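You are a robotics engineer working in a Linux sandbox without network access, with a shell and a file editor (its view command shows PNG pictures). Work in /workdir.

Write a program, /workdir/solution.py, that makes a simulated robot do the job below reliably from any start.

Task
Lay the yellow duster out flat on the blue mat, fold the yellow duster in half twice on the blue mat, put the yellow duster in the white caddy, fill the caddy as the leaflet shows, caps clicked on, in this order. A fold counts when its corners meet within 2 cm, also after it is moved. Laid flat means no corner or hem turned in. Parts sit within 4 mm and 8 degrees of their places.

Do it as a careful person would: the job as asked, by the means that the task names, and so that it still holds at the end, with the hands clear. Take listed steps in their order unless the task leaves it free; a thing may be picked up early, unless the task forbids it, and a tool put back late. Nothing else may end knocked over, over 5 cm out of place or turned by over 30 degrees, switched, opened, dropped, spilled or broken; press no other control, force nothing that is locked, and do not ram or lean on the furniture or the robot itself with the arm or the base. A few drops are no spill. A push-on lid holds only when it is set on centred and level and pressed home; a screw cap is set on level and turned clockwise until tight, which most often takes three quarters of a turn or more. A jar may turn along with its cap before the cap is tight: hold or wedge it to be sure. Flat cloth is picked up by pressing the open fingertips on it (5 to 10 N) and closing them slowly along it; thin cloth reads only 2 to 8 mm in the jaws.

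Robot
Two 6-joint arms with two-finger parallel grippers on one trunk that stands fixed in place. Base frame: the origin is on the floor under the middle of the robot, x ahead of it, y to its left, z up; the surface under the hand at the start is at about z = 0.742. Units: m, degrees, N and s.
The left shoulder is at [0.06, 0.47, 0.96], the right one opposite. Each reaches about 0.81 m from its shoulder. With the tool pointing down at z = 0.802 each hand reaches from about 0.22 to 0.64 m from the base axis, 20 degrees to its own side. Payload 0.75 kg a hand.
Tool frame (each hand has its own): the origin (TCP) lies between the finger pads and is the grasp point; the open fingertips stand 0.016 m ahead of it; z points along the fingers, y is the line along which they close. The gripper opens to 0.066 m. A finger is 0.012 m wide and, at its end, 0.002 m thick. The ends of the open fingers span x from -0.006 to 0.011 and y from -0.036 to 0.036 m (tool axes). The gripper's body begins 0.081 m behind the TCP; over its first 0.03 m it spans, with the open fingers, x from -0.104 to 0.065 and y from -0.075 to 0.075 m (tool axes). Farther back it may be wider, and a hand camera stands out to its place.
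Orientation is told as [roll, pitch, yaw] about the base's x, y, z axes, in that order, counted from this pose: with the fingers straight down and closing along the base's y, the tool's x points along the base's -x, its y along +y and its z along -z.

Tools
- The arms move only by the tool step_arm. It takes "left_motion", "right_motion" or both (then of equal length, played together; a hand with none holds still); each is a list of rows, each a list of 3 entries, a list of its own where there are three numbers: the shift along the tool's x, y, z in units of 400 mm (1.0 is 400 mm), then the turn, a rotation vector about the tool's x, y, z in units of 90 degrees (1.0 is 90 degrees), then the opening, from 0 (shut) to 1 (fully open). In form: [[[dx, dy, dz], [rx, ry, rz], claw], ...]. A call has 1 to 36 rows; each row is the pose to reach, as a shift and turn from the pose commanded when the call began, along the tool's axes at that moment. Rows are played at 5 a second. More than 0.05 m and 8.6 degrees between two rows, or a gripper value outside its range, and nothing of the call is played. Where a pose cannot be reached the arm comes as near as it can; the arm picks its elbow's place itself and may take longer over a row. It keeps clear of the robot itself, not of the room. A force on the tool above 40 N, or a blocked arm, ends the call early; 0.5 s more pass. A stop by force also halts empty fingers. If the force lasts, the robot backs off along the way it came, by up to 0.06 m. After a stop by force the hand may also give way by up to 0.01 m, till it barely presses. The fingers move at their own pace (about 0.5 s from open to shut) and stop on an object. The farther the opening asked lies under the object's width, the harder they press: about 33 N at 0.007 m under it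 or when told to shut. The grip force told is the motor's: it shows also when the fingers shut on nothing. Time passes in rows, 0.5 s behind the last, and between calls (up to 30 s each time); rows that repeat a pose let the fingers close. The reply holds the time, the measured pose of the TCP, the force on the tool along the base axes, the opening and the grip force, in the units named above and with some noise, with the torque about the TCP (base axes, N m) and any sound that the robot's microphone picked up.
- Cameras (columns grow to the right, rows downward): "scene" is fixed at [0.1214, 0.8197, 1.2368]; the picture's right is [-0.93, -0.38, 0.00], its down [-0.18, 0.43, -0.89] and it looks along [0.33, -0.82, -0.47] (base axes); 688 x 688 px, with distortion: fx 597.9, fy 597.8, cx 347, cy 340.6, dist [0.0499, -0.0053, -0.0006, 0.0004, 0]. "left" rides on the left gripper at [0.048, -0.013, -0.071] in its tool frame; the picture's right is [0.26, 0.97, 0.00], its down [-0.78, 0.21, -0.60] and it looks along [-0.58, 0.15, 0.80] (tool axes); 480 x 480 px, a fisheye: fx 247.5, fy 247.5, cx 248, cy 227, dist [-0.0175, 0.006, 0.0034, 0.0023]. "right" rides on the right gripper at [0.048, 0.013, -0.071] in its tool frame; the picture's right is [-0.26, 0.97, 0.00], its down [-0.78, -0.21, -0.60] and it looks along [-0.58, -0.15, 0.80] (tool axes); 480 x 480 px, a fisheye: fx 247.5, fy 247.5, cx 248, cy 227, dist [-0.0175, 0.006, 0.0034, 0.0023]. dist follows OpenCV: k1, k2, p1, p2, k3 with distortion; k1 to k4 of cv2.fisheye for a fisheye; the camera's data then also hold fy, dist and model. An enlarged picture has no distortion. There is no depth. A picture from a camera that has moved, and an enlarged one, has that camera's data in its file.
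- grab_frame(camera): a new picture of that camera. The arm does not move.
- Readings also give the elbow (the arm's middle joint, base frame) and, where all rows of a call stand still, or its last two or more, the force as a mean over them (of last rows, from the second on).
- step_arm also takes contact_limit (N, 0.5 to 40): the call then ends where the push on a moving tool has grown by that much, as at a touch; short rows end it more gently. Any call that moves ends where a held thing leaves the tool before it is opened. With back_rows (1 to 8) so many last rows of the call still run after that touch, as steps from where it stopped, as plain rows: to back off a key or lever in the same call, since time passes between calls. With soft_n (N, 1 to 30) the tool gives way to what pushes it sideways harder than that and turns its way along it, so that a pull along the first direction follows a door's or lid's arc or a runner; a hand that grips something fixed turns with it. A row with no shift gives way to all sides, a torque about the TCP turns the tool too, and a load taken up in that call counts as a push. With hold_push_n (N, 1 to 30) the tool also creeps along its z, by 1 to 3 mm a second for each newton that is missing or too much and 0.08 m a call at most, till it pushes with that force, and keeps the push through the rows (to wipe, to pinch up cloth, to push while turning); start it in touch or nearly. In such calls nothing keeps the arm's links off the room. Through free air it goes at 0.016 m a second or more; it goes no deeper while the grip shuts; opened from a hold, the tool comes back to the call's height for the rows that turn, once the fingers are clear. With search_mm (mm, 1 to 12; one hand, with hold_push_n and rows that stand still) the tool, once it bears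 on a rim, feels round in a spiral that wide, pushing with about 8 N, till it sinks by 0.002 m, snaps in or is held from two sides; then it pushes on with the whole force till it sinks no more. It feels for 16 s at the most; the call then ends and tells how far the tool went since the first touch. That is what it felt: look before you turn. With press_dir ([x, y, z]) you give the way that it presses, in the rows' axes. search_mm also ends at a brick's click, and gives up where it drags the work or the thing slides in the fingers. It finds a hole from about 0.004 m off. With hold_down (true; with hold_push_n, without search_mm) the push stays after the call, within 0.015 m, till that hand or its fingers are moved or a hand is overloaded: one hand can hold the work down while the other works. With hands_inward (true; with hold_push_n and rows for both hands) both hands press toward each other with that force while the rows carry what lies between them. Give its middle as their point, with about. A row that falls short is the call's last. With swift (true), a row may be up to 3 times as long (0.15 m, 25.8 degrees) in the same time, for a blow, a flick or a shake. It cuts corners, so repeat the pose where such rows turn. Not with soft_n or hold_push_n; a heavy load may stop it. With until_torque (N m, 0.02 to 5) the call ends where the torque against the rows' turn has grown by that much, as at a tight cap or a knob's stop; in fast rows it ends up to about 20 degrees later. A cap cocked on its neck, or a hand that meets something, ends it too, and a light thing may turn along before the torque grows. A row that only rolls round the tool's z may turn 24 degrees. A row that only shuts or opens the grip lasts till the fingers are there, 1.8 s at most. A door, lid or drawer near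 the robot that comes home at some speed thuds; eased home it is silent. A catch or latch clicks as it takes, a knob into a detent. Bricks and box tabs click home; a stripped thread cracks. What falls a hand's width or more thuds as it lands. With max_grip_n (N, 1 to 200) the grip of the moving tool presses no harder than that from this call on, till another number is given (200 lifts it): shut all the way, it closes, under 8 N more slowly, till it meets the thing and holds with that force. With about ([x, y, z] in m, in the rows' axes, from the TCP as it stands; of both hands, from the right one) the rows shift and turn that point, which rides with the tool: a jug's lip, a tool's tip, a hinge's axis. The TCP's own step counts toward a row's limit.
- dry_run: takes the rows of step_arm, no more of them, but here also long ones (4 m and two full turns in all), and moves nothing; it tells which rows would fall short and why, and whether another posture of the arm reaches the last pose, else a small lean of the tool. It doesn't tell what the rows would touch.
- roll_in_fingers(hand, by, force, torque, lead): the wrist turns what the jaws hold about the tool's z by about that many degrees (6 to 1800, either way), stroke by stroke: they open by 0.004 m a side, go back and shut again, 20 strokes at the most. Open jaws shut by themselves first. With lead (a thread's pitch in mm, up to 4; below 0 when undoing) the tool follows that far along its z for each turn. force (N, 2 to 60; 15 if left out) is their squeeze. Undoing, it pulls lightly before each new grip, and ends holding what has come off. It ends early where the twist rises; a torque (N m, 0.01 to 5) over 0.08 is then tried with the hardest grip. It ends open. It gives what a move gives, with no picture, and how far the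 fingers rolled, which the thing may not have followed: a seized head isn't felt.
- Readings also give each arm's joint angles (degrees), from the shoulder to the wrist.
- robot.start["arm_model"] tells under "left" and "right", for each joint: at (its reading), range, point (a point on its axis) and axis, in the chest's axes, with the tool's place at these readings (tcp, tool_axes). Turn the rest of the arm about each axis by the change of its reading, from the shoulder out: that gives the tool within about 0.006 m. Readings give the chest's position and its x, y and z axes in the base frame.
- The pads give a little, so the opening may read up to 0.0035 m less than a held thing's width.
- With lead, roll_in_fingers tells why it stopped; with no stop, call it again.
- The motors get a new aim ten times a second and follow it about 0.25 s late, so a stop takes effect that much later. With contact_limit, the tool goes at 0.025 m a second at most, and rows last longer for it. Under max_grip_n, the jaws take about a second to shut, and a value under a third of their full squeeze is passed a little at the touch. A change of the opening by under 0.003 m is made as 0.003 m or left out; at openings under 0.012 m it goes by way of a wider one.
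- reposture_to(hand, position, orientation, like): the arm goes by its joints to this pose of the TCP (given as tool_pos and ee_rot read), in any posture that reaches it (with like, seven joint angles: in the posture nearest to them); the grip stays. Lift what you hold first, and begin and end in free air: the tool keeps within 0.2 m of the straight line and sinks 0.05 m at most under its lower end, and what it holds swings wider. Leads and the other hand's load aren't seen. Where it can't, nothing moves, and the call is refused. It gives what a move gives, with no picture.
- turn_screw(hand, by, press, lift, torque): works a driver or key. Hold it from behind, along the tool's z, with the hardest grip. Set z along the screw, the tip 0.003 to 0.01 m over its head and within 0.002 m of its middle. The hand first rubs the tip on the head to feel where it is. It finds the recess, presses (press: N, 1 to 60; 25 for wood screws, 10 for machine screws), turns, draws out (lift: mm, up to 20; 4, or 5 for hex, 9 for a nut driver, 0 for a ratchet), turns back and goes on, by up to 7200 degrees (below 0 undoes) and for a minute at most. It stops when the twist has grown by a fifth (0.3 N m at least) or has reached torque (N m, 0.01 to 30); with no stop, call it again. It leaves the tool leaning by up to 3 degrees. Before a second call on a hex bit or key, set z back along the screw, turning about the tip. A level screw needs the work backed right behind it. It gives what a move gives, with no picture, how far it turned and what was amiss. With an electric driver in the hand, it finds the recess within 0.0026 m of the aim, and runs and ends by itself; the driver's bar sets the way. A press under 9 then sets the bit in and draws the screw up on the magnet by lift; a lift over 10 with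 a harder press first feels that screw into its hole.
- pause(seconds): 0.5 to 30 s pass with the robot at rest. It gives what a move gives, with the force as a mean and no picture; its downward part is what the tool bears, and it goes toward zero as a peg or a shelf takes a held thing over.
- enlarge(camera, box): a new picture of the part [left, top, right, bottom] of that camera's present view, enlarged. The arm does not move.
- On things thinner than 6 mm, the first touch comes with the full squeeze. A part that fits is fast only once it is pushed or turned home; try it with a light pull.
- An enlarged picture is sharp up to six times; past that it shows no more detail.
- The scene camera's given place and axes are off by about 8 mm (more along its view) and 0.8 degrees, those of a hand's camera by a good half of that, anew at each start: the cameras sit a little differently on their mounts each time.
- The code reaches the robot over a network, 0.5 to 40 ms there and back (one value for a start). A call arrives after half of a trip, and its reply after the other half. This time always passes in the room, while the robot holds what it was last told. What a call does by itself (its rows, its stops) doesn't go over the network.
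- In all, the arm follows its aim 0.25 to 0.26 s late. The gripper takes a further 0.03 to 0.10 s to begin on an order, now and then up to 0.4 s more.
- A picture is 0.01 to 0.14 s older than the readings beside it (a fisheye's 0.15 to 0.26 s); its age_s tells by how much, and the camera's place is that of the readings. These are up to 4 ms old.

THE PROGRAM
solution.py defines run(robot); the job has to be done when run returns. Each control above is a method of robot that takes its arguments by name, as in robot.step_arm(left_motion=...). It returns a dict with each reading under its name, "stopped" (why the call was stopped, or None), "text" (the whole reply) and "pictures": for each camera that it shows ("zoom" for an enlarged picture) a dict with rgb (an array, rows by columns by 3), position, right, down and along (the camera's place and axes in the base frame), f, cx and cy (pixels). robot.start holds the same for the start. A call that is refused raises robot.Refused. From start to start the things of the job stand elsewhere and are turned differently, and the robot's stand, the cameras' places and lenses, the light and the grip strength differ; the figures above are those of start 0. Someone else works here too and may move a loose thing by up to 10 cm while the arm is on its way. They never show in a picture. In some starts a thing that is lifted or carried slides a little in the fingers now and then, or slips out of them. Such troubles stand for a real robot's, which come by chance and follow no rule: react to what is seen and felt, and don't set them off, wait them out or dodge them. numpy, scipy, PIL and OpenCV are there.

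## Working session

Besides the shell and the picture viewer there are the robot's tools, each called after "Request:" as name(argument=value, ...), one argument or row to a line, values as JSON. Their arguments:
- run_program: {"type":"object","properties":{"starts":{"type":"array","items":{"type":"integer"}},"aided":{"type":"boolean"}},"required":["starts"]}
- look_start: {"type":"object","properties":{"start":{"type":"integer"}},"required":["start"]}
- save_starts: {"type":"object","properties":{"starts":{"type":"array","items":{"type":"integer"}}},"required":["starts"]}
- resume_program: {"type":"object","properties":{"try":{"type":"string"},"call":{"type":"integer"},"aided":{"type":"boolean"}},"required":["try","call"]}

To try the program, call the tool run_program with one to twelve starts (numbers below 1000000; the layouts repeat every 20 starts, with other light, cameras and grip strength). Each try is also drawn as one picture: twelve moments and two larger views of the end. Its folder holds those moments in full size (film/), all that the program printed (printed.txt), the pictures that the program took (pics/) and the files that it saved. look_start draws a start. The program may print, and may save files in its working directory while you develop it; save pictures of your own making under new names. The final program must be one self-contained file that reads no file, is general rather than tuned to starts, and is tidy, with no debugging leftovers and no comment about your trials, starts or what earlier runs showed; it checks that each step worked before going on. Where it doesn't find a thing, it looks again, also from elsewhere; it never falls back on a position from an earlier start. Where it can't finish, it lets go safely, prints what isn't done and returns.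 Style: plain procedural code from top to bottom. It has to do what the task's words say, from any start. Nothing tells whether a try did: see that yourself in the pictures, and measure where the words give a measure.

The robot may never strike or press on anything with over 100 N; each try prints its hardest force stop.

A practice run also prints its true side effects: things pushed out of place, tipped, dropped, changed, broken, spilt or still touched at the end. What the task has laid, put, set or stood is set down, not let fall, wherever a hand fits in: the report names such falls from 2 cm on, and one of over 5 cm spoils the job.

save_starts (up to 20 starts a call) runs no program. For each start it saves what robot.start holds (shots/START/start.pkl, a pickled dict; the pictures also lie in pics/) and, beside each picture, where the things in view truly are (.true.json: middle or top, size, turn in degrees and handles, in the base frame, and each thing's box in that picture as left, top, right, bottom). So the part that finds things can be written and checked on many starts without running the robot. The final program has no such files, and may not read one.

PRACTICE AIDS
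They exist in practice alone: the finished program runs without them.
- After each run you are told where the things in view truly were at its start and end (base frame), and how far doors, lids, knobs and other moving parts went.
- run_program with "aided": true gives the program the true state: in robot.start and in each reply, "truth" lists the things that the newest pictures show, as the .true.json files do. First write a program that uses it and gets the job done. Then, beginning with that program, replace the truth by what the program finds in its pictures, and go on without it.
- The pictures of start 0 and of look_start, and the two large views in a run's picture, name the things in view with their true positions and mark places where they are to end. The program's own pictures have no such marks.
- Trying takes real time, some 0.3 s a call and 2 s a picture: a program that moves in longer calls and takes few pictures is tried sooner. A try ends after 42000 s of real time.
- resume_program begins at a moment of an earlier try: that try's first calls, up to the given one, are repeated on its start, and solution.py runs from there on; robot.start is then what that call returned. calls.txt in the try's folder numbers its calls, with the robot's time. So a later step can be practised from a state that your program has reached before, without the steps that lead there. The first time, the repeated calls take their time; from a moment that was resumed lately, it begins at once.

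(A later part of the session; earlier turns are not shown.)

```bash
cd /workdir && cat src/a_head.py src/b_kin.py src/c_motion.py
```

```text
"""Lay out and fold the duster, put it in the caddy, then stand the cleaning kit in the caddy's wells.

Lengths are in metres and angles in degrees unless a name says otherwise. All poses are true poses in
the base frame: the motion layer makes up for joint offsets, sag and friction.
"""
import cv2
import numpy as np
from scipy import ndimage
from scipy.optimize import least_squares
from scipy.spatial.transform import Rotation

HANDS = ("left", "right")
SIDE = {"left": 1, "right": -1}
OTHER = {"left": "right", "right": "left"}
UP = np.array([0.0, 0.0, 1.0])

MAT_Z = 0.742
TABLE_Z = 0.740
MAT_HALF = np.array([0.218, 0.213])

JAW = 0.066
TIP = np.array([0.0025, 0.0, 0.016])     # middle of the fingertips, tool frame

S = {}                                   # everything that is learnt while the program runs


class GiveUp(Exception):
    """A step cannot be finished."""


# ---------------------------------------------------------------- geometry and kinematics

DOWN = np.diag([-1.0, 1.0, -1.0])
FLANGE = np.array([[0.0, 0.0, 1.0], [0.0, 1.0, 0.0], [-1.0, 0.0, 0.0]])
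ARM_SPAN = 0.592                         # farthest shoulder-to-wrist distance that is used


def rotvec(v):
    return cv2.Rodrigues(np.asarray(v, float))[0]


def rotlog(R):
    return Rotation.from_matrix(R).as_rotvec()


def turn_z(deg):
    return rotvec([0, 0, np.radians(deg)])


def unit(v):
    v = np.asarray(v, float)
    return v / (np.linalg.norm(v, axis=-1, keepdims=True) + 1e-12)


def norm(v):
    return np.linalg.norm(v, axis=-1)


def wrap(deg, period=360):
    return (deg + period / 2) % period - period / 2


def angle_of(v):
    return np.degrees(np.arctan2(v[1], v[0]))


def direction(deg):
    return np.array([np.cos(np.radians(deg)), np.sin(np.radians(deg))])


def at_height(xy, z):
    return np.array([xy[0], xy[1], z])


def facing(heading, tilt=0.0, twist=0.0):
    """Tool axes with the fingers leaning by tilt toward heading; without twist they close level, across it."""
    return turn_z(heading) @ rotvec([0, -np.radians(tilt), 0]) @ turn_z(twist) @ DOWN


def bearing(hand, p):
    return angle_of(np.asarray(p)[:2] - S["shoulder"][hand][:2])


def forward(hand, q):
    """TCP, tool axes and the joints' axes and points for six joint angles (radians)."""
    s = -SIDE[hand]
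    shoulder = S["shoulder"][hand]
    R1 = rotvec([0, 0, s * q[0]])
    R2 = R1 @ rotvec([0, q[1], 0])
    R3 = R2 @ rotvec([0, q[2] - np.pi / 2, 0])
    R5 = R3 @ rotvec([s * q[3], 0, 0]) @ rotvec([0, q[4], 0])
    elbow = shoulder + R2 @ [0.06, 0, 0.3]
    wrist = elbow + 0.3 * R3[:, 0]
    R = R5 @ rotvec([s * q[5], 0, 0]) @ FLANGE
    return wrist + 0.2 * R[:, 2], R, (R1[:, 1], R5[:, 1], elbow, wrist)


def inverse(hand, p, R, near=None):
    """Joint angles (radians) for a tool pose, in the wrist posture nearest to near."""
    s = -SIDE[hand]
    w = p - 0.2 * R[:, 2] - S["shoulder"][hand]
    yaw, out, d = np.arctan2(w[1], w[0]), np.hypot(w[0], w[1]), norm(w)
    upper, lower, crank = np.hypot(0.06, 0.3), 0.3, np.arctan2(0.06, 0.3)
    at_shoulder = np.arccos(np.clip((upper ** 2 + d ** 2 - lower ** 2) / (2 * upper * d), -1, 1))
    at_elbow = np.arccos(np.clip((upper ** 2 + lower ** 2 - d ** 2) / (2 * upper * lower), -1, 1))
    q2, q3 = np.arctan2(out, w[2]) - at_shoulder - crank, np.pi - at_elbow + crank
    M = (rotvec([0, 0, yaw]) @ rotvec([0, q2 + q3 - np.pi / 2, 0])).T @ R @ FLANGE.T
    roll, pitch = np.arctan2(M[1, 0], -M[2, 0]), np.arccos(np.clip(M[0, 0], -1, 1))
    twist = np.arctan2(M[0, 1], M[0, 2])
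    both = wrap(np.array([[s * yaw, q2, q3, s * roll, pitch, s * twist],
                          [s * yaw, q2, q3, s * roll + np.pi, -pitch, s * twist + np.pi]]), 2 * np.pi)
    return both[np.argmin(np.abs(both[:, 3] - (0 if near is None else near[3])))]


def reachable(hand, p, R, margin=0.0):
    d = norm(p - 0.2 * R[:, 2] - S["shoulder"][hand])
    q = np.degrees(inverse(hand, p, R))
    return 0.16 < d < ARM_SPAN - margin and 8 < q[4] < 120 and abs(q[5]) < 165 and abs(q[3]) < 80


def least_tilt(hand, points, heading, most=45, margin=0.012, least=0):
    """The smallest lean toward heading with which the hand reaches all the points, or None."""
    for tilt in np.arange(least, most + 0.1, 2.5):
        if all(reachable(hand, p, facing(heading, tilt), margin) for p in points):
            return tilt
    return None


def give(hand, p, R):
    """How far the tool gives to a push from below (metres a newton)."""
    hinge, wrist_hinge, elbow, wrist = forward(hand, inverse(hand, p, R))[2]
    levers = [np.cross(axis, p - point)[2] for axis, point in ((hinge, S["shoulder"][hand]), (hinge, elbow), (wrist_hinge, wrist))]
    return np.radians([0.14, 0.165, 0.5]) @ np.square(levers) + 0.0001


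def sag(hand, q):
    """How far gravity pulls each joint off its command (radians)."""
    p, R, (hinge, wrist_hinge, elbow, wrist) = forward(hand, q)
    shoulder = S["shoulder"][hand]
    loads = [(7.8, (shoulder + elbow) / 2), (6.9, (elbow + wrist) / 2), (8.8, wrist + 0.07 * R[:, 2] - 0.01 * R[:, 0])]

    def torque(axis, point, first):
        return sum(w * (axis[1] * (c - point)[0] - axis[0] * (c - point)[1]) for w, c in loads[first:])

    return np.radians([0, 0.14 * torque(hinge, shoulder, 0), 0.165 * torque(hinge, elbow, 1), 0,
                       0.5 * torque(wrist_hinge, wrist, 2), 0])


def hand_balls(p, R, opening):
    """Balls (x, y, z, radius) that fill out a hand."""
    half = opening / 2
    local = np.array([[0.002, half + 0.003, 0.008, 0.009], [0.002, half + 0.009, -0.012, 0.014], [0.0, half + 0.016, -0.036, 0.021],
                      [0.0, half + 0.018, -0.064, 0.024], [0.0, 0.05, -0.10, 0.032]])
    local = np.vstack([local, local * [1, -1, 1, 1],
                       [[0.05, 0, -0.082, 0.026], [0, 0, -0.105, 0.04], [0, 0, -0.15, 0.04], [0, 0, -0.2, 0.04],
                        [-0.05, 0, -0.135, 0.025], [-0.088, 0, -0.122, 0.036]]])
    return np.c_[p + local[:, :3] @ R.T, local[:, 3]]


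def arm_balls(hand, p, R, opening):
    elbow, wrist = forward(hand, inverse(hand, p, R))[2][2:]
    return np.vstack([hand_balls(p, R, opening), np.c_[np.linspace(elbow, wrist, 7), np.full(7, 0.04)]])


def gap(balls, others):
    """The least distance between two sets of balls."""
    if not len(others):
        return 1.0
    return (norm(balls[:, None, :3] - others[None, :, :3]) - balls[:, None, 3] - others[None, :, 3]).min()


def arms_gap(left, right):
    return gap(arm_balls("left", *left), arm_balls("right", *right))


# ---------------------------------------------------------------- motion

FRICTION = np.radians([0.27, 0.63, 0.5, 0.15, 0.14, 0.36])      # how far a moving joint trails its command


def begin(robot):
    start = robot.start
    chest = np.array(start["chest position"])
    S.clear()
    S.update(robot=robot, shoulder={}, offset={}, mount={}, mount_read={}, command={}, aim={}, lead={}, trim={},
             joints={}, lens=start["pictures"], gain={}, scene_fix=np.zeros(6), parts={})
    for hand in HANDS:
        S["shoulder"][hand] = np.round(chest, 2) + [0.06, 0.47 * SIDE[hand], 0]
        S["offset"][hand] = np.zeros(6)
        S["lead"][hand] = np.zeros(6)
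        S["trim"][hand] = np.zeros(6)
    take_readings(start)
    for hand in HANDS:
        p, R = read_pose(hand)
        picture = start["pictures"][hand]
        S["mount_read"][hand] = (R.T @ (picture["position"] - p), R.T @ camera_axes(picture))
        S["mount"][hand] = np.zeros(6)
        S["aim"][hand] = (p, R, min(start[hand + "_grip_width"], JAW))
        lose_track(hand)


def read_pose(hand):
    reply = S["reply"]
    R = Rotation.from_euler("xyz", reply[hand + "_ee_rot"], degrees=True).as_matrix() @ DOWN
    return np.array(reply[hand + "_tool_pos"]), R


def take_readings(reply):
    S["reply"] = reply
    for hand in HANDS:
        told = np.radians(np.delete(reply[hand + "_joint angles"], 2))
        S["joints"][hand] = inverse(hand, *read_pose(hand), told)


def pose(hand):
    """Where the TCP truly is, and its axes."""
    return forward(hand, S["joints"][hand] + S["offset"][hand])[:2]


def width(hand):
    return S["reply"][hand + "_grip_width"]


def tcp_for(tips, R):
    """The TCP that puts the middle of the fingertips at tips."""
    return np.asarray(tips, float) - R @ TIP


def command_for(hand, q):
    """The pose to command so that the motors come to the angles q."""
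    return forward(hand, q - sag(hand, q) + FRICTION * S["lead"][hand] + S["trim"][hand])[:2]


def lose_track(hand, opening=None):
    """After a move that the robot ended or steered by itself, go on from where the hand is."""
    S["aim"][hand] = (*pose(hand), S["aim"][hand][2] if opening is None else opening)
    S["lead"][hand] = np.zeros(6)
    S["trim"][hand] = np.zeros(6)
    S["command"][hand] = command_for(hand, S["joints"][hand])


def find_track(hand):
    """In free air, command a pose outright, so that the commanded pose is known again."""
    p, R = command_for(hand, S["joints"][hand])
    try:
        reply = S["robot"].reposture_to(hand=hand, position=p.tolist(), like=S["reply"][hand + "_joint angles"],
                                        orientation=Rotation.from_matrix(R @ DOWN).as_euler("xyz", degrees=True).tolist())
    except S["robot"].Refused:
        return
    take_readings(reply)
    S["command"][hand] = (p, R)


def send(rows, **options):
    """Play commanded poses (position, axes, opening), as many for each hand. Returns why it stopped, or None."""
    count = len(next(iter(rows.values())))
    size = int(np.ceil(count / np.ceil(count / 36)))
    for first in range(0, count, size):
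        motions = {}
        for hand, poses in rows.items():
            p0, R0 = S["command"][hand]
            motions[hand + "_motion"] = [
                [(R0.T @ (p - p0) / 0.4).tolist(), (rotlog(R0.T @ R) / (np.pi / 2)).tolist(),
                 float(np.clip(opening / JAW, 0, 1))] for p, R, opening in poses[first:first + size]]
        reply = S["robot"].step_arm(**motions, **options)
        take_readings(reply)
        for hand, poses in rows.items():
            S["command"][hand] = poses[first:first + size][-1][:2]
            if reply["stopped"] or "hold_push_n" in options or "soft_n" in options:
                lose_track(hand, poses[first:first + size][-1][2])
        if reply["stopped"]:
            return reply["stopped"]
    return None


def follow(paths, hold=0, **options):
    """Move through true poses, one a row, and then rest for hold rows."""
    rows = {}
    for hand, path in paths.items():
        before = inverse(hand, *S["aim"][hand][:2], S["joints"][hand])
        last = S["command"][hand]
        rows[hand] = []
        for p, R, opening in path:
            q = inverse(hand, p, R, before)
            S["lead"][hand] = np.clip(S["lead"][hand] + (q - before) / np.radians(0.12), -1, 1)
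            S["trim"][hand] = S["trim"][hand] * np.exp(-np.abs(q - before).max() / np.radians(25))
            rows[hand].append((*command_for(hand, q - S["offset"][hand]), opening))
            before = q
        S["aim"][hand] = path[-1]
    rows = split_long_rows(rows, 3 if options.get("swift") else 1)
    return send({hand: r + [r[-1]] * hold for hand, r in rows.items()}, **options)


def blend(a, b, t):
    return a[0] + (b[0] - a[0]) * t, a[1] @ rotvec(rotlog(a[1].T @ b[1]) * t), a[2] + (b[2] - a[2]) * t


def stride(a, b, step, turn):
    return max(norm(b[0] - a[0]) / step, np.degrees(norm(rotlog(a[1].T @ b[1]))) / turn)


def split_long_rows(rows, scale):
    last = {hand: (*S["command"][hand], r[0][2]) for hand, r in rows.items()}
    out = {hand: [] for hand in rows}
    for i in range(len(next(iter(rows.values())))):
        parts = int(max(stride(last[h], rows[h][i], 0.0495 * scale, 8.5 * scale) for h in rows)) + 1
        for hand in rows:
            out[hand] += [blend(last[hand], rows[hand][i], k / parts) for k in range(1, parts + 1)]
            last[hand] = rows[hand][i]
    return out


def move(goals, step=0.042, turn=7.2, hold=0, **options):
    """Move hands along straight lines through waypoints (position, axes, opening); None keeps a value."""
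    ways = {}
    for hand, points in goals.items():
        ways[hand] = [S["aim"][hand]]
        for point in points if isinstance(points, list) else [points]:
            point = tuple(point) + (None,) * (3 - len(point))
            ways[hand].append(tuple(old if new is None else new for old, new in zip(ways[hand][-1], point)))
    legs = max(len(way) for way in ways.values()) - 1
    for way in ways.values():
        way += [way[-1]] * (legs + 1 - len(way))
    lengths = [max(max(stride(w[i], w[i + 1], step, turn), abs(w[i + 1][2] - w[i][2]) / 0.03, 1e-3)
                   for w in ways.values()) for i in range(legs)]
    ends = np.cumsum([0] + lengths)
    count = int(np.ceil(ends[-1] + (1.0 if ends[-1] > 1 else 0)))
    pace = np.minimum(1, np.minimum(np.arange(count) + 0.7, (count - np.arange(count) - 0.5) / 1.3))
    marks = np.interp(np.cumsum(pace) / pace.sum() * ends[-1], ends, np.arange(legs + 1))
    paths = {hand: [blend(way[min(int(m), legs - 1)], way[min(int(m), legs - 1) + 1], m - min(int(m), legs - 1))
                    for m in marks] for hand, way in ways.items()}
    return follow(paths, hold, **options)


def set_jaws(openings, rows=1, hold=0, **options):
    """Open or shut the fingers over so many rows while the arms hold their commands."""
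    poses = {}
    for hand, opening in openings.items():
        p, R, before = S["aim"][hand]
        poses[hand] = [(*S["command"][hand], o) for o in list(np.linspace(before, opening, rows + 1)[1:]) + [opening] * hold]
        S["aim"][hand] = (p, R, opening)
    return send(poses, **options)


def miss(hand):
    """From where the TCP is to where it should be."""
    return S["aim"][hand][0] - pose(hand)[0]


def settle(hands, tolerance=0.001, tries=3):
    """Take out what sag and friction have left of the error, in free air."""
    for _ in range(tries):
        rows = {}
        for hand in hands:
            p, R, opening = S["aim"][hand]
            if norm(miss(hand)) < tolerance and norm(rotlog(R.T @ pose(hand)[1])) < np.radians(0.7):
                continue
            q = inverse(hand, p, R, S["joints"][hand]) - S["offset"][hand]
            error = np.clip(q - S["joints"][hand], -0.04, 0.04)
            for j in np.flatnonzero(np.abs(error) > np.radians(0.05)):
                if error[j] * S["lead"][hand][j] > 0:
                    S["trim"][hand][j] += error[j]
                else:
                    S["trim"][hand][j] += 0.5 * error[j]
                    S["lead"][hand][j] = 0.7 * np.sign(error[j])
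            rows[hand] = [(*command_for(hand, q), opening)]
        if not rows:
            return
        send(split_long_rows(rows, 1))
```

```bash
cd /workdir && cat src/d_camera.py src/e_calib.py src/f_clear.py
```

```text
# ---------------------------------------------------------------- cameras


def camera_axes(picture):
    u, _, v = np.linalg.svd(np.array([picture["right"], picture["down"], picture["along"]]).T)
    return u @ v


def place_view(view):
    """Give a view the true place and axes of its camera."""
    name = view["camera"]
    if name == "scene":
        view["p"] = view["position"] + S["scene_fix"][:3]
        view["R"] = rotvec(S["scene_fix"][3:]) @ camera_axes(view)
    else:
        view["tool"] = forward(name, view["q"] + S["offset"][name])[:2]
        p, R = mount_pose(name, S["mount"][name])
        view["p"], view["R"] = view["tool"][0] + view["tool"][1] @ p, view["tool"][1] @ R
    return view


def mount_pose(hand, fix):
    p, R = S["mount_read"][hand]
    return p + fix[:3], rotvec(fix[3:]) @ R


def look(camera, around=None):
    """A new picture with its camera's true pose; with points given, the part that shows them, enlarged."""
    robot = S["robot"]
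    if around is None:
        reply = robot.grab_frame(camera=camera)
    else:
        whole = place_view(dict(S["lens"][camera], camera=camera, q=S["joints"].get(camera)))
        size = whole["rgb"].shape[0]
        pixels = np.clip(project(whole, around), 0, size)
        side = np.clip(np.ptp(pixels, axis=0).max(), size / 6, size)
        corner = np.clip((pixels.min(0) + pixels.max(0) - side) / 2, 0, size - side)
        reply = robot.enlarge(camera=camera, box=[int(b) for b in np.r_[corner, corner + side]])
    view = dict(reply["pictures"][camera if around is None else "zoom"], camera=camera)
    if camera != "scene":
        p, R = S["mount_read"][camera]
        tool_axes = camera_axes(view) @ R.T
        view["q"] = inverse(camera, view["position"] - tool_axes @ p, tool_axes, S["joints"][camera])
    return place_view(view)


def camera_rays(view, pixels):
    """Unit rays in the camera's own axes."""
    d = (np.asarray(pixels, float).reshape(-1, 2) - [view["cx"], view["cy"]]) / [view["f"], view.get("fy", view["f"])]
    if view.get("model") == "fisheye":
        k, r = view["dist"], np.maximum(norm(d), 1e-9)
        t = r
        for _ in range(8):
            t = r / (1 + t ** 2 * (k[0] + t ** 2 * (k[1] + t ** 2 * (k[2] + t ** 2 * k[3]))))
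        return np.c_[d * (np.sin(t) / r)[:, None], np.cos(t)]
    if "dist" in view and len(d):
        d = cv2.undistortPoints(d[:, None], np.eye(3), np.asarray(view["dist"], float))[:, 0]
    return unit(np.c_[d, np.ones(len(d))])


def camera_pixels(view, X):
    """Pixels of points given in the camera's own axes."""
    if view.get("model") == "fisheye":
        k, r = view["dist"], np.maximum(np.hypot(X[..., 0], X[..., 1]), 1e-9)
        t = np.minimum(np.arctan2(r, X[..., 2]), 1.5)
        s = t * (1 + t ** 2 * (k[0] + t ** 2 * (k[1] + t ** 2 * (k[2] + t ** 2 * k[3])))) / r
        x, y = X[..., 0] * s, X[..., 1] * s
    else:
        depth = np.maximum(X[..., 2], 1e-3)
        x, y = np.clip(X[..., 0] / depth, -2, 2), np.clip(X[..., 1] / depth, -2, 2)
        if "dist" in view:
            k, r2 = view["dist"], x * x + y * y
            s = 1 + r2 * (k[0] + r2 * (k[1] + r2 * k[4]))
            x, y = x * s + 2 * k[2] * x * y + k[3] * (r2 + 2 * x * x), y * s + k[2] * (r2 + 2 * y * y) + 2 * k[3] * x * y
    return np.stack([x * view["f"] + view["cx"], y * view.get("fy", view["f"]) + view["cy"]], -1)


def project(view, points):
    return camera_pixels(view, (np.asarray(points, float) - view["p"]) @ view["R"])


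def rays(view, pixels):
    return camera_rays(view, pixels) @ view["R"].T


def on_plane(view, pixels, z):
    d = rays(view, pixels)
    return view["p"] + d * ((z - view["p"][2]) / np.minimum(d[:, 2], -1e-3))[:, None]


def sample(image, pixels, outside=0):
    """Values of an image at an (n, m, 2) array of pixels."""
    pixels = pixels.astype(np.float32)
    return cv2.remap(image, pixels[..., 0], pixels[..., 1], cv2.INTER_LINEAR, borderValue=(outside,) * 3)


def hsv(view):
    """Hue in degrees, saturation from 0 to 1 and value, with the table white-balanced to grey 160."""
    if "hsv" not in view:
        rgb = cv2.GaussianBlur(view["rgb"].astype(np.float32), (0, 0), 0.8) * np.float32(S["gain"].get(view["camera"], 1))
        view["hsv"] = cv2.split(cv2.cvtColor(rgb, cv2.COLOR_RGB2HSV))
    return view["hsv"]


def disc(radius):
    return cv2.getStructuringElement(cv2.MORPH_ELLIPSE, (2 * radius + 1, 2 * radius + 1))


def tidy(mask, radius=1):
    return cv2.morphologyEx(mask.astype(np.uint8), cv2.MORPH_OPEN, disc(radius)) > 0


def grow(mask, radius):
    return cv2.dilate(mask.astype(np.uint8), disc(radius)) > 0


def mat_mask(view):
    h, s, v = hsv(view)
    return tidy((h > 196) & (h < 244) & (s > 0.27) & (v > 45))


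def balance_white(views):
    """Take each camera's colour cast from the grey table round the mat."""
    greys = {}
    for view in views:
        mat, (h, s, v) = mat_mask(view), hsv(view)
        if mat.sum() > 1000:
            ring = grow(mat, 8) & ~grow(mat, 3) & (s < 0.25) & (v > np.median(v[mat]))
            greys.setdefault(view["camera"], []).append(view["rgb"][ring])
    for camera, pixels in greys.items():
        if len(np.vstack(pixels)) > 200:
            S["gain"][camera] = 160 / np.median(np.vstack(pixels), axis=0)


# ---------------------------------------------------------------- calibration on the mat's edges and the fingers

FINGER_EDGES = np.array([[[7.53, 2.14, 16.08], [11.29, 23.25, -14.0]],      # outline of a finger, from its pad (mm)
                         [[7.53, 1.21, 16.08], [-3.01, 1.21, 16.08]],
                         [[-3.01, 1.21, 16.08], [-17.84, 5.47, -24.0]]]) / 1000

# Offset from the mat's middle (outward to the hand's own side), height, heading off the arm's line, tilt, twist.
CALIBRATION_POSES = [(-0.13, 0.14, 1.05, 0, 5, 0), (-0.05, 0.16, 0.98, -15, 15, -50), (-0.06, 0.13, 0.91, 15, 25, -10),
                     (-0.14, 0.13, 0.92, 0, 0, 45), (-0.12, 0.20, 1.02, -20, 20, 85), (-0.16, 0.15, 1.06, 20, -12, 20),
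                     (-0.10, 0.13, 0.95, 10, 35, 30)]


def mat_border(view):
    """Sub-pixel points of the mat's outline: those against the table, and those against something dark."""
    mask = mat_mask(view)
    outlines = [c[:, 0] for c in cv2.findContours(mask.astype(np.uint8), cv2.RETR_EXTERNAL, cv2.CHAIN_APPROX_NONE)[0] if cv2.contourArea(c) > 600]
    if not outlines:
        return np.zeros((0, 2)), np.zeros((0, 2))
    points = np.vstack(outlines)[::2]
    gy, gx = np.gradient(cv2.GaussianBlur(mask.astype(np.float32), (0, 0), 2.5))
    outward = -unit(np.c_[gx[points[:, 1], points[:, 0]], gy[points[:, 1], points[:, 0]]])
    steps = np.arange(-4, 4.6, 0.5)
    profile = sample(view["rgb"].astype(np.float32), points[:, None] + outward[:, None] * steps[:, None])
    inner, outer = profile[:, :2].mean(1), profile[:, -2:].mean(1)
    found = []
    for channel, keep in ((0, (outer[:, 0] > inner[:, 0] + 35) & (np.ptp(outer, axis=1) < 0.25 * outer.max(1))),
                          (2, outer[:, 2] < 0.6 * inner[:, 2])):
        share = np.clip((profile[keep, :, channel] - inner[keep, channel, None]) / (outer - inner)[keep, channel, None], 0, 1)
        found.append(points[keep] + outward[keep] * (steps[-1] + 0.25 - share.sum(1) * 0.5)[:, None])
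    return found


def mat_corners(mat, inset=0.0):
    signs = np.array([[-1, -1], [1, -1], [1, 1], [-1, 1]])
    return np.c_[mat[:2] + (signs * (MAT_HALF - inset)) @ turn_z(mat[2])[:2, :2].T, np.full(4, MAT_Z)]


def off_segments(directions, starts, ends):
    """Signed angle from each ray to the nearest of some segments, all as seen from the origin."""
    a, b = unit(starts), unit(ends)
    n = unit(np.cross(a, b))
    across = directions @ n.T
    beyond = np.maximum(0, np.maximum(-directions @ np.cross(n, a).T, directions @ np.cross(n, b).T))
    gap = np.hypot(across, beyond)
    pick = np.arange(len(gap)), gap.argmin(1)
    return gap[pick] * np.sign(across[pick])


def off_mat(view, mat):
    corners = mat_corners(mat) - view["p"]
    return off_segments(view["border"] @ view["R"].T, corners, np.roll(corners, -1, 0)) * 250


def finger_edges(opening):
    edges = FINGER_EDGES + [0, opening / 2, 0]
    return np.concatenate([edges, edges * [1, -1, 1]])


def off_fingers(hand, directions):
    p, R = mount_pose(hand, S["mount"][hand])
    edges = finger_edges(JAW) - p
    return off_segments(directions @ R.T, edges[:, 0], edges[:, 1]) * 250


def thin_out(points, most):
    return points[::int(np.ceil(max(len(points), 1) / most))]


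def find_mat(views):
    """The mat's middle and turn, roughly, from cameras that are not calibrated yet."""
    blue = np.vstack([on_plane(v, thin_out(np.argwhere(mat_mask(v))[:, ::-1], 3000), MAT_Z) for v in views])
    blue = blue[(blue[:, 0] > 0.15) & (blue[:, 0] < 0.95) & (np.abs(blue[:, 1]) < 0.5)]
    if len(blue) < 300:
        return None
    return np.r_[np.percentile(blue[:, :2], [2, 98], axis=0).mean(0), 0.0]


def fit_calibration(views):
    """Fit joint offsets, camera mounts and the mat's place. Returns the share of the mat's edge points that fit."""
    fingers = {hand: [np.zeros((0, 3))] for hand in HANDS}
    for view in views:
        table_side, dark_side = mat_border(view)
        view["border"] = camera_rays(view, thin_out(table_side, 90))
        if view["camera"] in HANDS:
            seen = camera_rays(view, dark_side)
            p, R = S["mount_read"][view["camera"]]
            tips = unit(np.array([[0.003, JAW / 2, 0.016], [0.003, -JAW / 2, 0.016]]) - p) @ R
            fingers[view["camera"]].append(seen[(seen @ tips.T).max(1) > np.cos(0.27)])
    fingers = {hand: thin_out(np.vstack(f), 150) for hand, f in fingers.items()}
    arm_spread = [0.02] * 6 + [0.005] * 3 + [0.006] * 3
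    spread = np.array(arm_spread * 2 + [0.007] * 3 + [0.01] * 3 + [0.05, 0.05, 1.0])
    guess = np.r_[np.zeros(30), S["mat"]]

    def apply(x):
        x = guess + x * spread
        for i, hand in enumerate(HANDS):
            S["offset"][hand], S["mount"][hand] = x[12 * i:12 * i + 6], x[12 * i + 6:12 * i + 12]
        S["scene_fix"], S["mat"] = x[24:30], x[30:]
        return np.concatenate([off_mat(place_view(v), S["mat"]) for v in views])

    def errors(x, scale, finger_weight):
        e = np.concatenate([apply(x)] + [finger_weight * off_fingers(h, fingers[h]) for h in HANDS])
        return np.r_[np.sign(e) * scale * np.sqrt(np.log1p((e / scale) ** 2)), x * max(1.5, scale)]

    x = np.zeros(33)
    for scale, finger_weight in ((12, 0), (3, 0.3), (1.5, 0.7), (1, 1)):
        x = least_squares(errors, x, args=(scale, finger_weight), max_nfev=8, ftol=1e-4).x
    return np.mean(np.abs(apply(x)) < 1.5)


def rest_pose(hand):
    p = np.array([0.33, 0.40 * SIDE[hand], 1.05])
    return p, facing(bearing(hand, p)), JAW


def calibrate():
    """Learn how the arms and the cameras differ from what they report, and where the mat lies."""
    lifted = {h: [(at_height(pose(h)[0], max(pose(h)[0][2], 1.0)), None, JAW)] for h in HANDS}
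    middle = np.array([0.5, 0.0, 0.0])
    for hand in HANDS:
        find_track(hand)
    views = []
    for attempt in range(3):
        for i, (dx, dy, z, swing, tilt, twist) in enumerate(CALIBRATION_POSES):
            goals = {}
            for hand in HANDS:
                p = np.array([middle[0] + dx - 0.02 * attempt, middle[1] + SIDE[hand] * dy, z])
                R = facing(bearing(hand, p) + SIDE[hand] * swing, tilt, SIDE[hand] * twist)
                while not reachable(hand, p, R, 0.02):
                    p = p - 0.01 * at_height(direction(bearing(hand, p)), 0)
                goals[hand] = lifted.pop(hand, []) + [(p, R, JAW)]
            move(goals, hold=1)
            views += [look(hand) for hand in HANDS]
            if i == 0:
                views.append(look("scene"))
                found = find_mat(views)
                middle = middle if found is None else found
        S["mat"] = find_mat(views)
        if S["mat"] is not None and fit_calibration(views) > 0.75:
            for hand in HANDS:
                p, R, opening = S["aim"][hand]
                S["aim"][hand] = (*forward(hand, inverse(hand, p, R) + S["offset"][hand])[:2], opening)
            balance_white(views)
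            return
    raise GiveUp("the blue mat was not found")




# ---------------------------------------------------------------- keeping clear

PARTS = {"bottle": (0.016, 0.101), "tube": (0.013, 0.082), "brush": (0.011, 0.086), "blower": (0.022, 0.115),
         "bottle cap": (0.0135, 0.030), "tube cap": (0.0135, 0.015)}      # radius and height


def obstacles(without=()):
    """Balls that fill out the standing parts, the caddy's walls and the edge of the robot's own platform."""
    balls = [[0.13, y, 0.80, 0.045] for y in np.arange(-0.6, 0.61, 0.04)]
    for name, foot in S["parts"].items():
        if name not in without:
            radius, height = PARTS[name]
            balls += [[foot[0], foot[1], foot[2] + z, radius + 0.002] for z in np.arange(height - 0.6 * radius, 0, -radius)]
    if "caddy" in S and "caddy" not in without:
        rim = caddy_point([[-0.102, 0.102], [0.165, 0.102], [0.165, -0.102], [-0.102, -0.102], [-0.102, 0.102]])
        balls += [[p[0], p[1], 0.759, 0.012] for a, b in zip(rim, rim[1:]) for p in np.linspace(a, b, 16)]
    return np.array(balls)


def caddy_point(local):
    """From the caddy's own plan, whose origin is the middle of the tray, to the base frame."""
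    return S["caddy"][:2] + np.asarray(local, float) @ turn_z(S["caddy"][2])[:2, :2].T


def room_gap(goal, without=()):
    return gap(hand_balls(*goal), obstacles(without))


def way_gap(ways):
    """The least gap between the two arms as they follow equally long lists of waypoints from where they are."""
    ways = {hand: [S["aim"][hand]] + ways.get(hand, []) for hand in HANDS}
    legs = max(len(way) for way in ways.values()) - 1
    ways = {hand: way + [way[-1]] * (legs + 1 - len(way)) for hand, way in ways.items()}
    return min(arms_gap(*[blend(ways[hand][i], ways[hand][i + 1], t) for hand in HANDS])
               for i in range(legs) for t in (0.2, 0.4, 0.6, 0.8, 1.0))


def raised(goal, by):
    return goal[0] + by * UP, goal[1], goal[2]


def pulled_in(hand, p, R, margin=0.01):
    """The nearest point to p, toward the shoulder, that the hand reaches with these axes."""
    for _ in range(60):
        if norm(p - 0.2 * R[:, 2] - S["shoulder"][hand]) < ARM_SPAN - margin:
            break
        p = p - 0.005 * at_height(direction(bearing(hand, p)), 0)
    return p


def travel(goals, hold=0):
    """Take hands to a pose, or a list of them, by way of a height that clears the table's things, and clear of each other."""
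    def way(hand, back):
        rest = goals[hand] if isinstance(goals[hand], list) else [goals[hand]]
        points = []
        for p, R, opening in (S["aim"][hand], rest[0]):
            p = at_height(p, max(p[2], 0.89)) - back * at_height(direction(bearing(hand, p)), 0)
            points.append((pulled_in(hand, p, R, 0), R, opening))
        return points + rest

    for back in (0.0, 0.06, 0.12, 0.18):
        ways = {hand: way(hand, back) for hand in goals}
        if way_gap(ways) > 0.012:
            break
    return move(ways, hold=hold)
```

```bash
cd /workdir && cat src/g_clothsee.py src/h_clothdo.py
```

```text
# ---------------------------------------------------------------- seeing the duster

SIDE_LENGTH = 0.307
CELL = 0.0015
PLAN = np.stack([*np.meshgrid(np.arange(0.15, 0.87, CELL), np.arange(-0.6, 0.68, CELL), indexing="ij")], -1)


def cloth_mask(view):
    h, s, v = hsv(view)
    sure = tidy((h > 40) & (h < 62) & (s > 0.5) & (v > 25), 2)
    return tidy((h > 38) & (h < 90) & (s > 0.25) & grow(sure, 8))


def bare_mask(view):
    """Where the mat, the table or the caddy is seen."""
    h, s, v = hsv(view)
    return ((h > 150) & (h < 250) & (s > 0.15) & (v > 50) & ((h > 196) | (s < 0.4))) | ((s < 0.3) & (v > 100))


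def footprint(views, heights):
    """The cells of the plan over which, at one of the heights, some camera sees the duster and none sees past it."""
    masks = [(cloth_mask(view), bare_mask(view)) for view in views]
    found = np.zeros(PLAN.shape[:2], bool)
    for z in heights:
        points = np.dstack([PLAN, np.full(PLAN.shape[:2], MAT_Z + z)])
        seen, past = np.zeros_like(found), np.zeros_like(found)
        for view, (cloth, bare) in zip(views, masks):
            pixels = project(view, points)
            seen |= sample(cloth.astype(np.float32), pixels) > 0.5
            past |= sample((bare & ~cloth).astype(np.float32), pixels) > 0.5
        found |= seen & ~past
    labels, count = ndimage.label(tidy(found, 2))
    sizes = np.bincount(labels.ravel())[1:]
    return ndimage.binary_fill_holes(labels == 1 + sizes.argmax()) if count and sizes.max() * CELL ** 2 > 0.004 else None


def outline_of(cells, spacing=0.002):
    """Evenly spaced points round a footprint, anticlockwise."""
    contour = max(cv2.findContours(cells.astype(np.uint8), cv2.RETR_EXTERNAL, cv2.CHAIN_APPROX_NONE)[0], key=len)[:, 0]
    points = ndimage.gaussian_filter1d(PLAN[contour[:, 1], contour[:, 0]], 1.0, axis=0, mode="wrap")
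    if cv2.contourArea(points.astype(np.float32), True) < 0:
        points = points[::-1]
    points = np.vstack([points, points[:1]])
    along = np.r_[0, np.cumsum(norm(np.diff(points, axis=0)))]
    marks = np.arange(0, along[-1], spacing)
    return np.c_[np.interp(marks, along, points[:, 0]), np.interp(marks, along, points[:, 1])]


def cross(a, b):
    return a[..., 0] * b[..., 1] - a[..., 1] * b[..., 0]


def inner_angles(outline, span):
    ahead, behind = np.roll(outline, -span, 0) - outline, np.roll(outline, span, 0) - outline
    return np.degrees(np.arctan2(cross(ahead, behind), (ahead * behind).sum(1))) % 360


def straight_run(points):
    """How far a string of points goes on straight from its first."""
    for count in range(8, len(points), 2):
        if np.abs(cross(points[:count] - points[0], unit(points[count] - points[0]))).max() > 0.003 + 0.00004 * count:
            break
    return norm(points[count] - points[0])


def outline_tips(outline):
    """The outline's convex vertices: place, inward direction, angle, bluntness and the lengths of their sides."""
    angles = inner_angles(outline, 10)
    found = []
    for i in np.flatnonzero((angles < 140) & (angles == ndimage.minimum_filter1d(angles, 21, mode="wrap"))):
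        ahead = np.roll(outline, -i, 0)
        behind = np.roll(ahead[::-1], 1, 0)
        a, b = unit(ahead[13] - ahead[3]), unit(behind[13] - behind[3])
        angle = np.degrees(np.arctan2(cross(a, b), a @ b))
        meeting = ahead[3] + a * cross(behind[3] - ahead[3], b) / (cross(a, b) + 1e-9)
        found.append(dict(at=outline[i], inward=unit(unit(ahead[12] - ahead[0]) + unit(behind[12] - behind[0])), angle=angle,
                          blunt=min(norm(outline - meeting).min(), 0.03), index=i,
                          sides=(straight_run(ahead[:180]), straight_run(behind[:180]))))
    return found


def survey_pose(hand, centre, height=1.13):
    heading = bearing(hand, centre)
    out = min(0.46, norm(centre[:2] - S["shoulder"][hand][:2]) - 0.13)
    return at_height(S["shoulder"][hand][:2] + out * direction(heading), height), facing(heading, 8), JAW


def box_round(centre, half, top=MAT_Z):
    return np.array([[centre[0] + a * half, centre[1] + b * half, z] for a in (-1, 0, 1) for b in (-1, 0, 1) for z in (MAT_Z, top)])


def quad_of(outline):
    """The four corners of a roughly rectangular outline, anticlockwise, and those of the least rectangle round it."""
    box = cv2.boxPoints(cv2.minAreaRect((outline * 1000).astype(np.float32))).astype(float) / 1000
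    box = box if cross(box[1] - box[0], box[2] - box[1]) > 0 else box[::-1]
    outward = unit(box - np.roll(box, 1, 0)) + unit(box - np.roll(box, -1, 0))
    return np.array([sharpened(outline, i) for i in (outline @ outward.T).argmax(0)]), box


def sharpened(outline, index):
    """Where the two sides of a rounded vertex meet."""
    ahead = np.roll(outline, -index, 0)
    behind = np.roll(ahead[::-1], 1, 0)
    (p, a), (q, b) = [(side[5:12].mean(0), unit(side[14:22].mean(0) - side[5:12].mean(0))) for side in (ahead, behind)]
    shift = p + a * cross(q - p, b) / (cross(a, b) + 1e-9) - outline[index]
    return outline[index] + shift * min(1, 0.008 / norm(shift))


def describe_cloth(views, heights=(0.002, 0.012, 0.024)):
    cells = footprint(views, heights)
    if cells is None:
        return None
    outline = outline_of(cells)
    corners, box = quad_of(outline)
    return dict(views=views, cells=cells, outline=outline, tips=outline_tips(outline), centre=PLAN[cells].mean(0),
                area=cells.sum() * CELL ** 2, corners=corners, box=box)


def survey(centre, half=0.25):
    """Look down on the duster with all three cameras."""
    travel({hand: survey_pose(hand, centre) for hand in HANDS}, hold=1)
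    views = [look(camera, box_round(centre, half)) for camera in HANDS]
    look("scene", box_round(centre, half))  #DBG
    return describe_cloth(views)


# ---------------------------------------------------------------- handling the duster

V = dict(grip=None, turn=0, short=0.0)  #DBG


def tips_at(xy, z, R, opening):
    return tcp_for(at_height(xy, z), R), R, opening


def yaw_of(R):
    """The heading of a tool, apart from its lean."""
    axis = np.cross(R[:, 2], -UP)
    upright = rotvec(unit(axis) * np.arccos(np.clip(-R[2, 2], -1, 1))) @ R
    return angle_of(-upright[:, 0])


def pinch_options(hand, xy, ridge, opening, strict=1.0, wish=None, low=(0, 0)):
    """Poses for a pinch at xy whose ridge runs about along a heading, as (cost, pose), the cheapest first.

    The fingers catch best when they lean. The finger on the side that low points to is set lower by so many degrees."""
    options, room = [], obstacles()
    toward = bearing(hand, xy)
    for off in np.r_[-90:270:15, -7.5, 7.5]:
        heading = toward + wrap(ridge + off - toward)
        roll = np.radians(np.dot(low, direction(heading - 90)))
        least = least_tilt(hand, [at_height(xy, MAT_Z + 0.01), at_height(xy, MAT_Z + 0.06)], heading, margin=0.006)
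        for tilt in [] if least is None else sorted({max(least, tilt) for tilt in (0, 12, 18, 24, 27, 30, 36, 42)}):
            lift = 0.0055 * np.sin(np.radians(tilt)) + opening / 2 * abs(roll) - 0.001
            goal = tips_at(xy, MAT_Z + lift, rotvec(roll * at_height(direction(heading), 0)) @ facing(heading, tilt), opening)
            clear = min(gap(hand_balls(*raised(goal, z)), room) for z in (0, 0.04))
            if clear > 0.004 and reachable(hand, *goal[:2]):
                cost = strict * (wrap(off, 180) / 25) ** 2 + ((tilt - 18) / (40 if tilt > 18 else 14)) ** 2 + max(0, 1 - clear / 0.02)
                options.append((cost + (wrap(heading - (toward if wish is None else wish)) / 90) ** 2, goal))
    return sorted(options, key=lambda option: option[0])


def corner_options(hand, at, inward, inset=0.022, strict=1.0, wish=None, wider=0.0):
    """The fingers straddle the corner and fold it along its bisector, from which it springs flat again."""
    return pinch_options(hand, at + inset * inward, angle_of(inward), 2 * inset - 0.004 + wider, strict, wish)


def pair_poses(options):
    """The cheapest pair of a left and a right option that keeps the arms apart, as (cost, poses), or None."""
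    balls = {hand: [arm_balls(hand, *goal) for _, goal in options[hand][:60]] for hand in HANDS}
    pairs = sorted((options["left"][i][0] + options["right"][j][0], i, j)
                   for i in range(len(balls["left"])) for j in range(len(balls["right"])))
    for cost, i, j in pairs:
        if gap(balls["left"][i], balls["right"][j]) > 0.016:
            return cost, {"left": options["left"][i][1], "right": options["right"][j][1]}
    return None


def pinch(goals, direct=False):
    """Press the fingertips down and draw them together. Tells whether every hand has cloth."""
    hands = list(goals)
    (move if direct else travel)({h: [raised(goal, 0.05), raised(goal, 0.02), raised(goal, 0.011)] for h, goal in goals.items()})
    settle(hands, 0.002, 1)
    f0 = {h: S['reply'][h + '_force'][2] for h in hands}  #DBG
    if not move({h: raised(goal, -6 * give(h, *goal[:2])) for h, goal in goals.items()}, step=0.008):
        f1 = {h: S['reply'][h + '_force'][2] for h in hands}; t0 = S['reply']['t']  #DBG
        for _ in range(3):
            set_jaws({h: 0.0 for h in hands}, hold=1, max_grip_n=V['grip'])
            dbg('pinched', round(S['reply']['t'] - t0, 1), *[(h[0], round(f1[h] - f0[h], 1), width(h), S['reply'][h + '_grip_force']) for h in hands])  #DBG
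            if not all(has_cloth(h) for h in hands) or all(S["reply"][h + "_grip_force"] > 0.7 * V['grip'] for h in hands):
                break
    if all(has_cloth(h) for h in hands):
        move({h: (goal[0] + 0.025 * UP,) for h, goal in goals.items()}, step=0.02)
    dbg('lifted', *[(h[0], width(h), S['reply'][h + '_grip_force']) for h in hands])  #DBG
    return all(has_cloth(h) for h in hands)


def has_cloth(hand):
    return 0.0008 < width(hand) < 0.02


def let_go(hands, opening=0.045):
    """Open the fingers and lift them off."""
    set_jaws({h: opening for h in hands})
    move({h: (S["aim"][h][0] - 0.02 * S["aim"][h][1][:, 2] + 0.035 * UP,) for h in hands}, step=0.03)


def holding(hand, xy, height, yaw, lean=10, swing=0.0):
    """A pose with the shut fingertips at xy, so high over the mat, leaning as nearly so far as the reach allows.

    It leans away from the shoulder, or with swing that much more toward the tool's own heading."""
    toward = bearing(hand, xy) + swing * wrap(yaw - bearing(hand, xy), 180)
    steepest = None
    for tilt in sorted(np.arange(0, 66, 2.5), key=lambda tilt: abs(tilt - lean)):
        goal = tips_at(xy, MAT_Z + height, facing(toward, tilt, np.clip(wrap(yaw - toward), -150, 150)), 0.0)
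        body = hand_balls(goal[0], goal[1], 0.045)
        if steepest is None or (body[:, 2] - body[:, 3])[body[:, 3] > 0.02].min() > MAT_Z + 0.006:
            if reachable(hand, goal[0], goal[1], 0.008):
                return goal
            steepest = goal if steepest is None or goal[1][2, 2] > steepest[1][2, 2] else steepest
    if norm(xy - S["shoulder"][hand][:2]) < 0.5:
        steepest = tips_at(xy, MAT_Z + height, facing(toward, 0, np.clip(wrap(yaw - toward), -150, 150)), 0.0)
    p = pulled_in(hand, steepest[0], steepest[1], 0)
    if norm(p - steepest[0]) > 0.004: dbg('short', hand, np.round(xy, 3), round(height, 3), norm(p - steepest[0]).round(3))  #DBG
    return p, steepest[1], 0.0


def carry(ways, step=0.04, **options):
    """Take the fingertips through waypoints (xy, height, yaw), leaning the hands apart as far as needed."""
    for lean, swing in ((10, 0), (20, 0), (30, 0), (30, 1), (35, 1), (40, 1), (40, 0.5), (45, 1)):
        poses = {hand: [holding(hand, *point, lean, swing) for point in way] for hand, way in ways.items()}
        if way_gap(poses) > 0.015:
            break
    if lean > 10: dbg('lean', lean, swing, way_gap(poses).round(3))  #DBG
    return move(poses, step=step, **options)


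def grip_of(hand):
    """Where the fingertips are meant to be, and the tool's heading."""
    p, R, _ = S["aim"][hand]
    return (p + R @ TIP)[:2], yaw_of(R)


def line_ways(marks):
    """Waypoints for two hands that hold a line.

    A mark is the line's middle, height, heading (right to left) and length, and how far the hands turn toward each other."""
    (left, left_yaw), (right, right_yaw) = grip_of("left"), grip_of("right")
    first = angle_of(left - right)
    return {hand: [(np.asarray(middle) + SIDE[hand] * span / 2 * direction(heading), height, yaw + wrap(heading - first) - SIDE[hand] * turn)
                   for middle, height, heading, span, turn in marks] for hand, yaw in zip(HANDS, (left_yaw, right_yaw))}


def hang_up(middle, height, heading, slack=0.0, turn=0):
    """Lift the held line, turn it and take it to a place."""
    left, right = grip_of("left")[0], grip_of("right")[0]
    start, first = (left + right) / 2, angle_of(left - right)
    return carry(line_ways([(start + t * (middle - start), h * height, first + t * wrap(heading - first), norm(left - right) - slack, t * turn)
                            for t, h in ((0, 0.4), (0.15, 0.75), (0.4, 1), (0.7, 1), (1, 1))]))


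def held_span():
    return norm(grip_of("left")[0] - grip_of("right")[0])


def work_centre():
    """Where the middle of the flat duster is to lie: on the mat, and in reach of both hands."""
    slack = MAT_HALF - SIDE_LENGTH / 2 - 0.02
    return S["mat"][:2] + np.clip([0.45, 0.0] - S["mat"][:2], -slack, slack)


def drag_out(hand):
    """Let the duster hang from one hand, then draw it down along the mat's diagonal."""
    side, centre = SIDE[hand], work_centre()
    start = np.array([max(centre[0] - 0.17, S["mat"][0] - 0.2), centre[1] - side * 0.16])
    for reach in np.arange(0.16, 0.0, -0.02):
        end = centre + [0.15, side * reach]
        if room_gap(holding(hand, end, 0.02, bearing(hand, end))) > 0.03:
            break
    here, yaw = grip_of(hand)
    other = {OTHER[hand]: [rest_pose(OTHER[hand])] * 3}
    move({hand: [holding(hand, here, h, yaw + t * wrap(bearing(hand, here) - yaw), 35 * t) for h, t in ((0.15, 0.2), (0.3, 0.6), (0.5, 1))], **other})
    move({hand: holding(hand, start, 0.44, bearing(hand, start), 35)}, hold=2)
    points = [(start + t * (end - start), h) for t, h in ((0.4, 0.24), (0.85, 0.05), (1, 0.022))]
    carry({hand: [(xy, h, bearing(hand, xy)) for xy, h in points]})
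    let_go([hand])


def stretch(most):
    """Draw the hands apart till the duster is taut between them. Returns their distance then."""
    def apart(by, **options):
        return move({h: (S["aim"][h][0] + [0, SIDE[h] * by / 2, 0],) for h in HANDS}, **options)

    apart(0.016, step=0.004)
    if most > held_span() and apart(most - held_span(), step=0.005, contact_limit=5):
        dbg('taut', held_span(), *[(width(h), S['reply'][h + '_force']) for h in HANDS])  #DBG
        for hand in HANDS:
            find_track(hand)
        return held_span() - 0.006
    return held_span()


def lay_down(start, end, height, span, turn=0):
    """Draw the hanging duster down from start to end, the held line across the way and clear of what stands about."""
    left, right = grip_of("left")[0], grip_of("right")[0]
    heading = angle_of(left - right)
    aside = 0.5 * np.sign(S["mat"][1] - end[1] - 0.01) * direction(heading)
    for slack in np.arange(0, max(0.001, span - 0.28), 0.02):
        marks = [(start + t * (end - start) + t * slack * aside, max(0.022, h * height), heading, span - min(1, 1.3 * t) * slack, turn * t ** 4)
                 for t, h in ((0.05, 0.88), (0.45, 0.46), (0.86, 0.11), (1, 0))]
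        ways = line_ways(marks)
        if min(room_gap(holding(hand, *point)) for hand in HANDS for point in ways[hand][2:]) > 0.025:
            break
    carry(ways, step=0.035)
    dbg('laid', round(slack, 2), *[(width(h), (miss(h) * 1000).round(1).tolist()) for h in HANDS])  #DBG
    let_go(HANDS)


def spread_away():
    """Lift the duster by two points and lay it down away from the robot."""
    centre = work_centre()
    near = np.array([max(0.27, centre[0] - 0.21), centre[1]])
    hang_up(near, 0.33, 90, 0.02)
    span = stretch(0.39)
    lay_down(near, centre + [0.15 if span < 0.33 else 0.12, 0], 0.33, span)


def spread_toward():
    """Lift the duster by its near corners and lay it down toward the robot."""
    centre = work_centre()
    far = np.array([min(centre[0] + 0.21, 0.69), centre[1]])
    span = SIDE_LENGTH - V['inset'] * 2 ** 0.5 - V['slack']
    hang_up(far, 0.32, 90, held_span() - span, V['turn'])
    lay_down(far, centre - [span / 2, 0], 0.32, span, -V['turn'])
```

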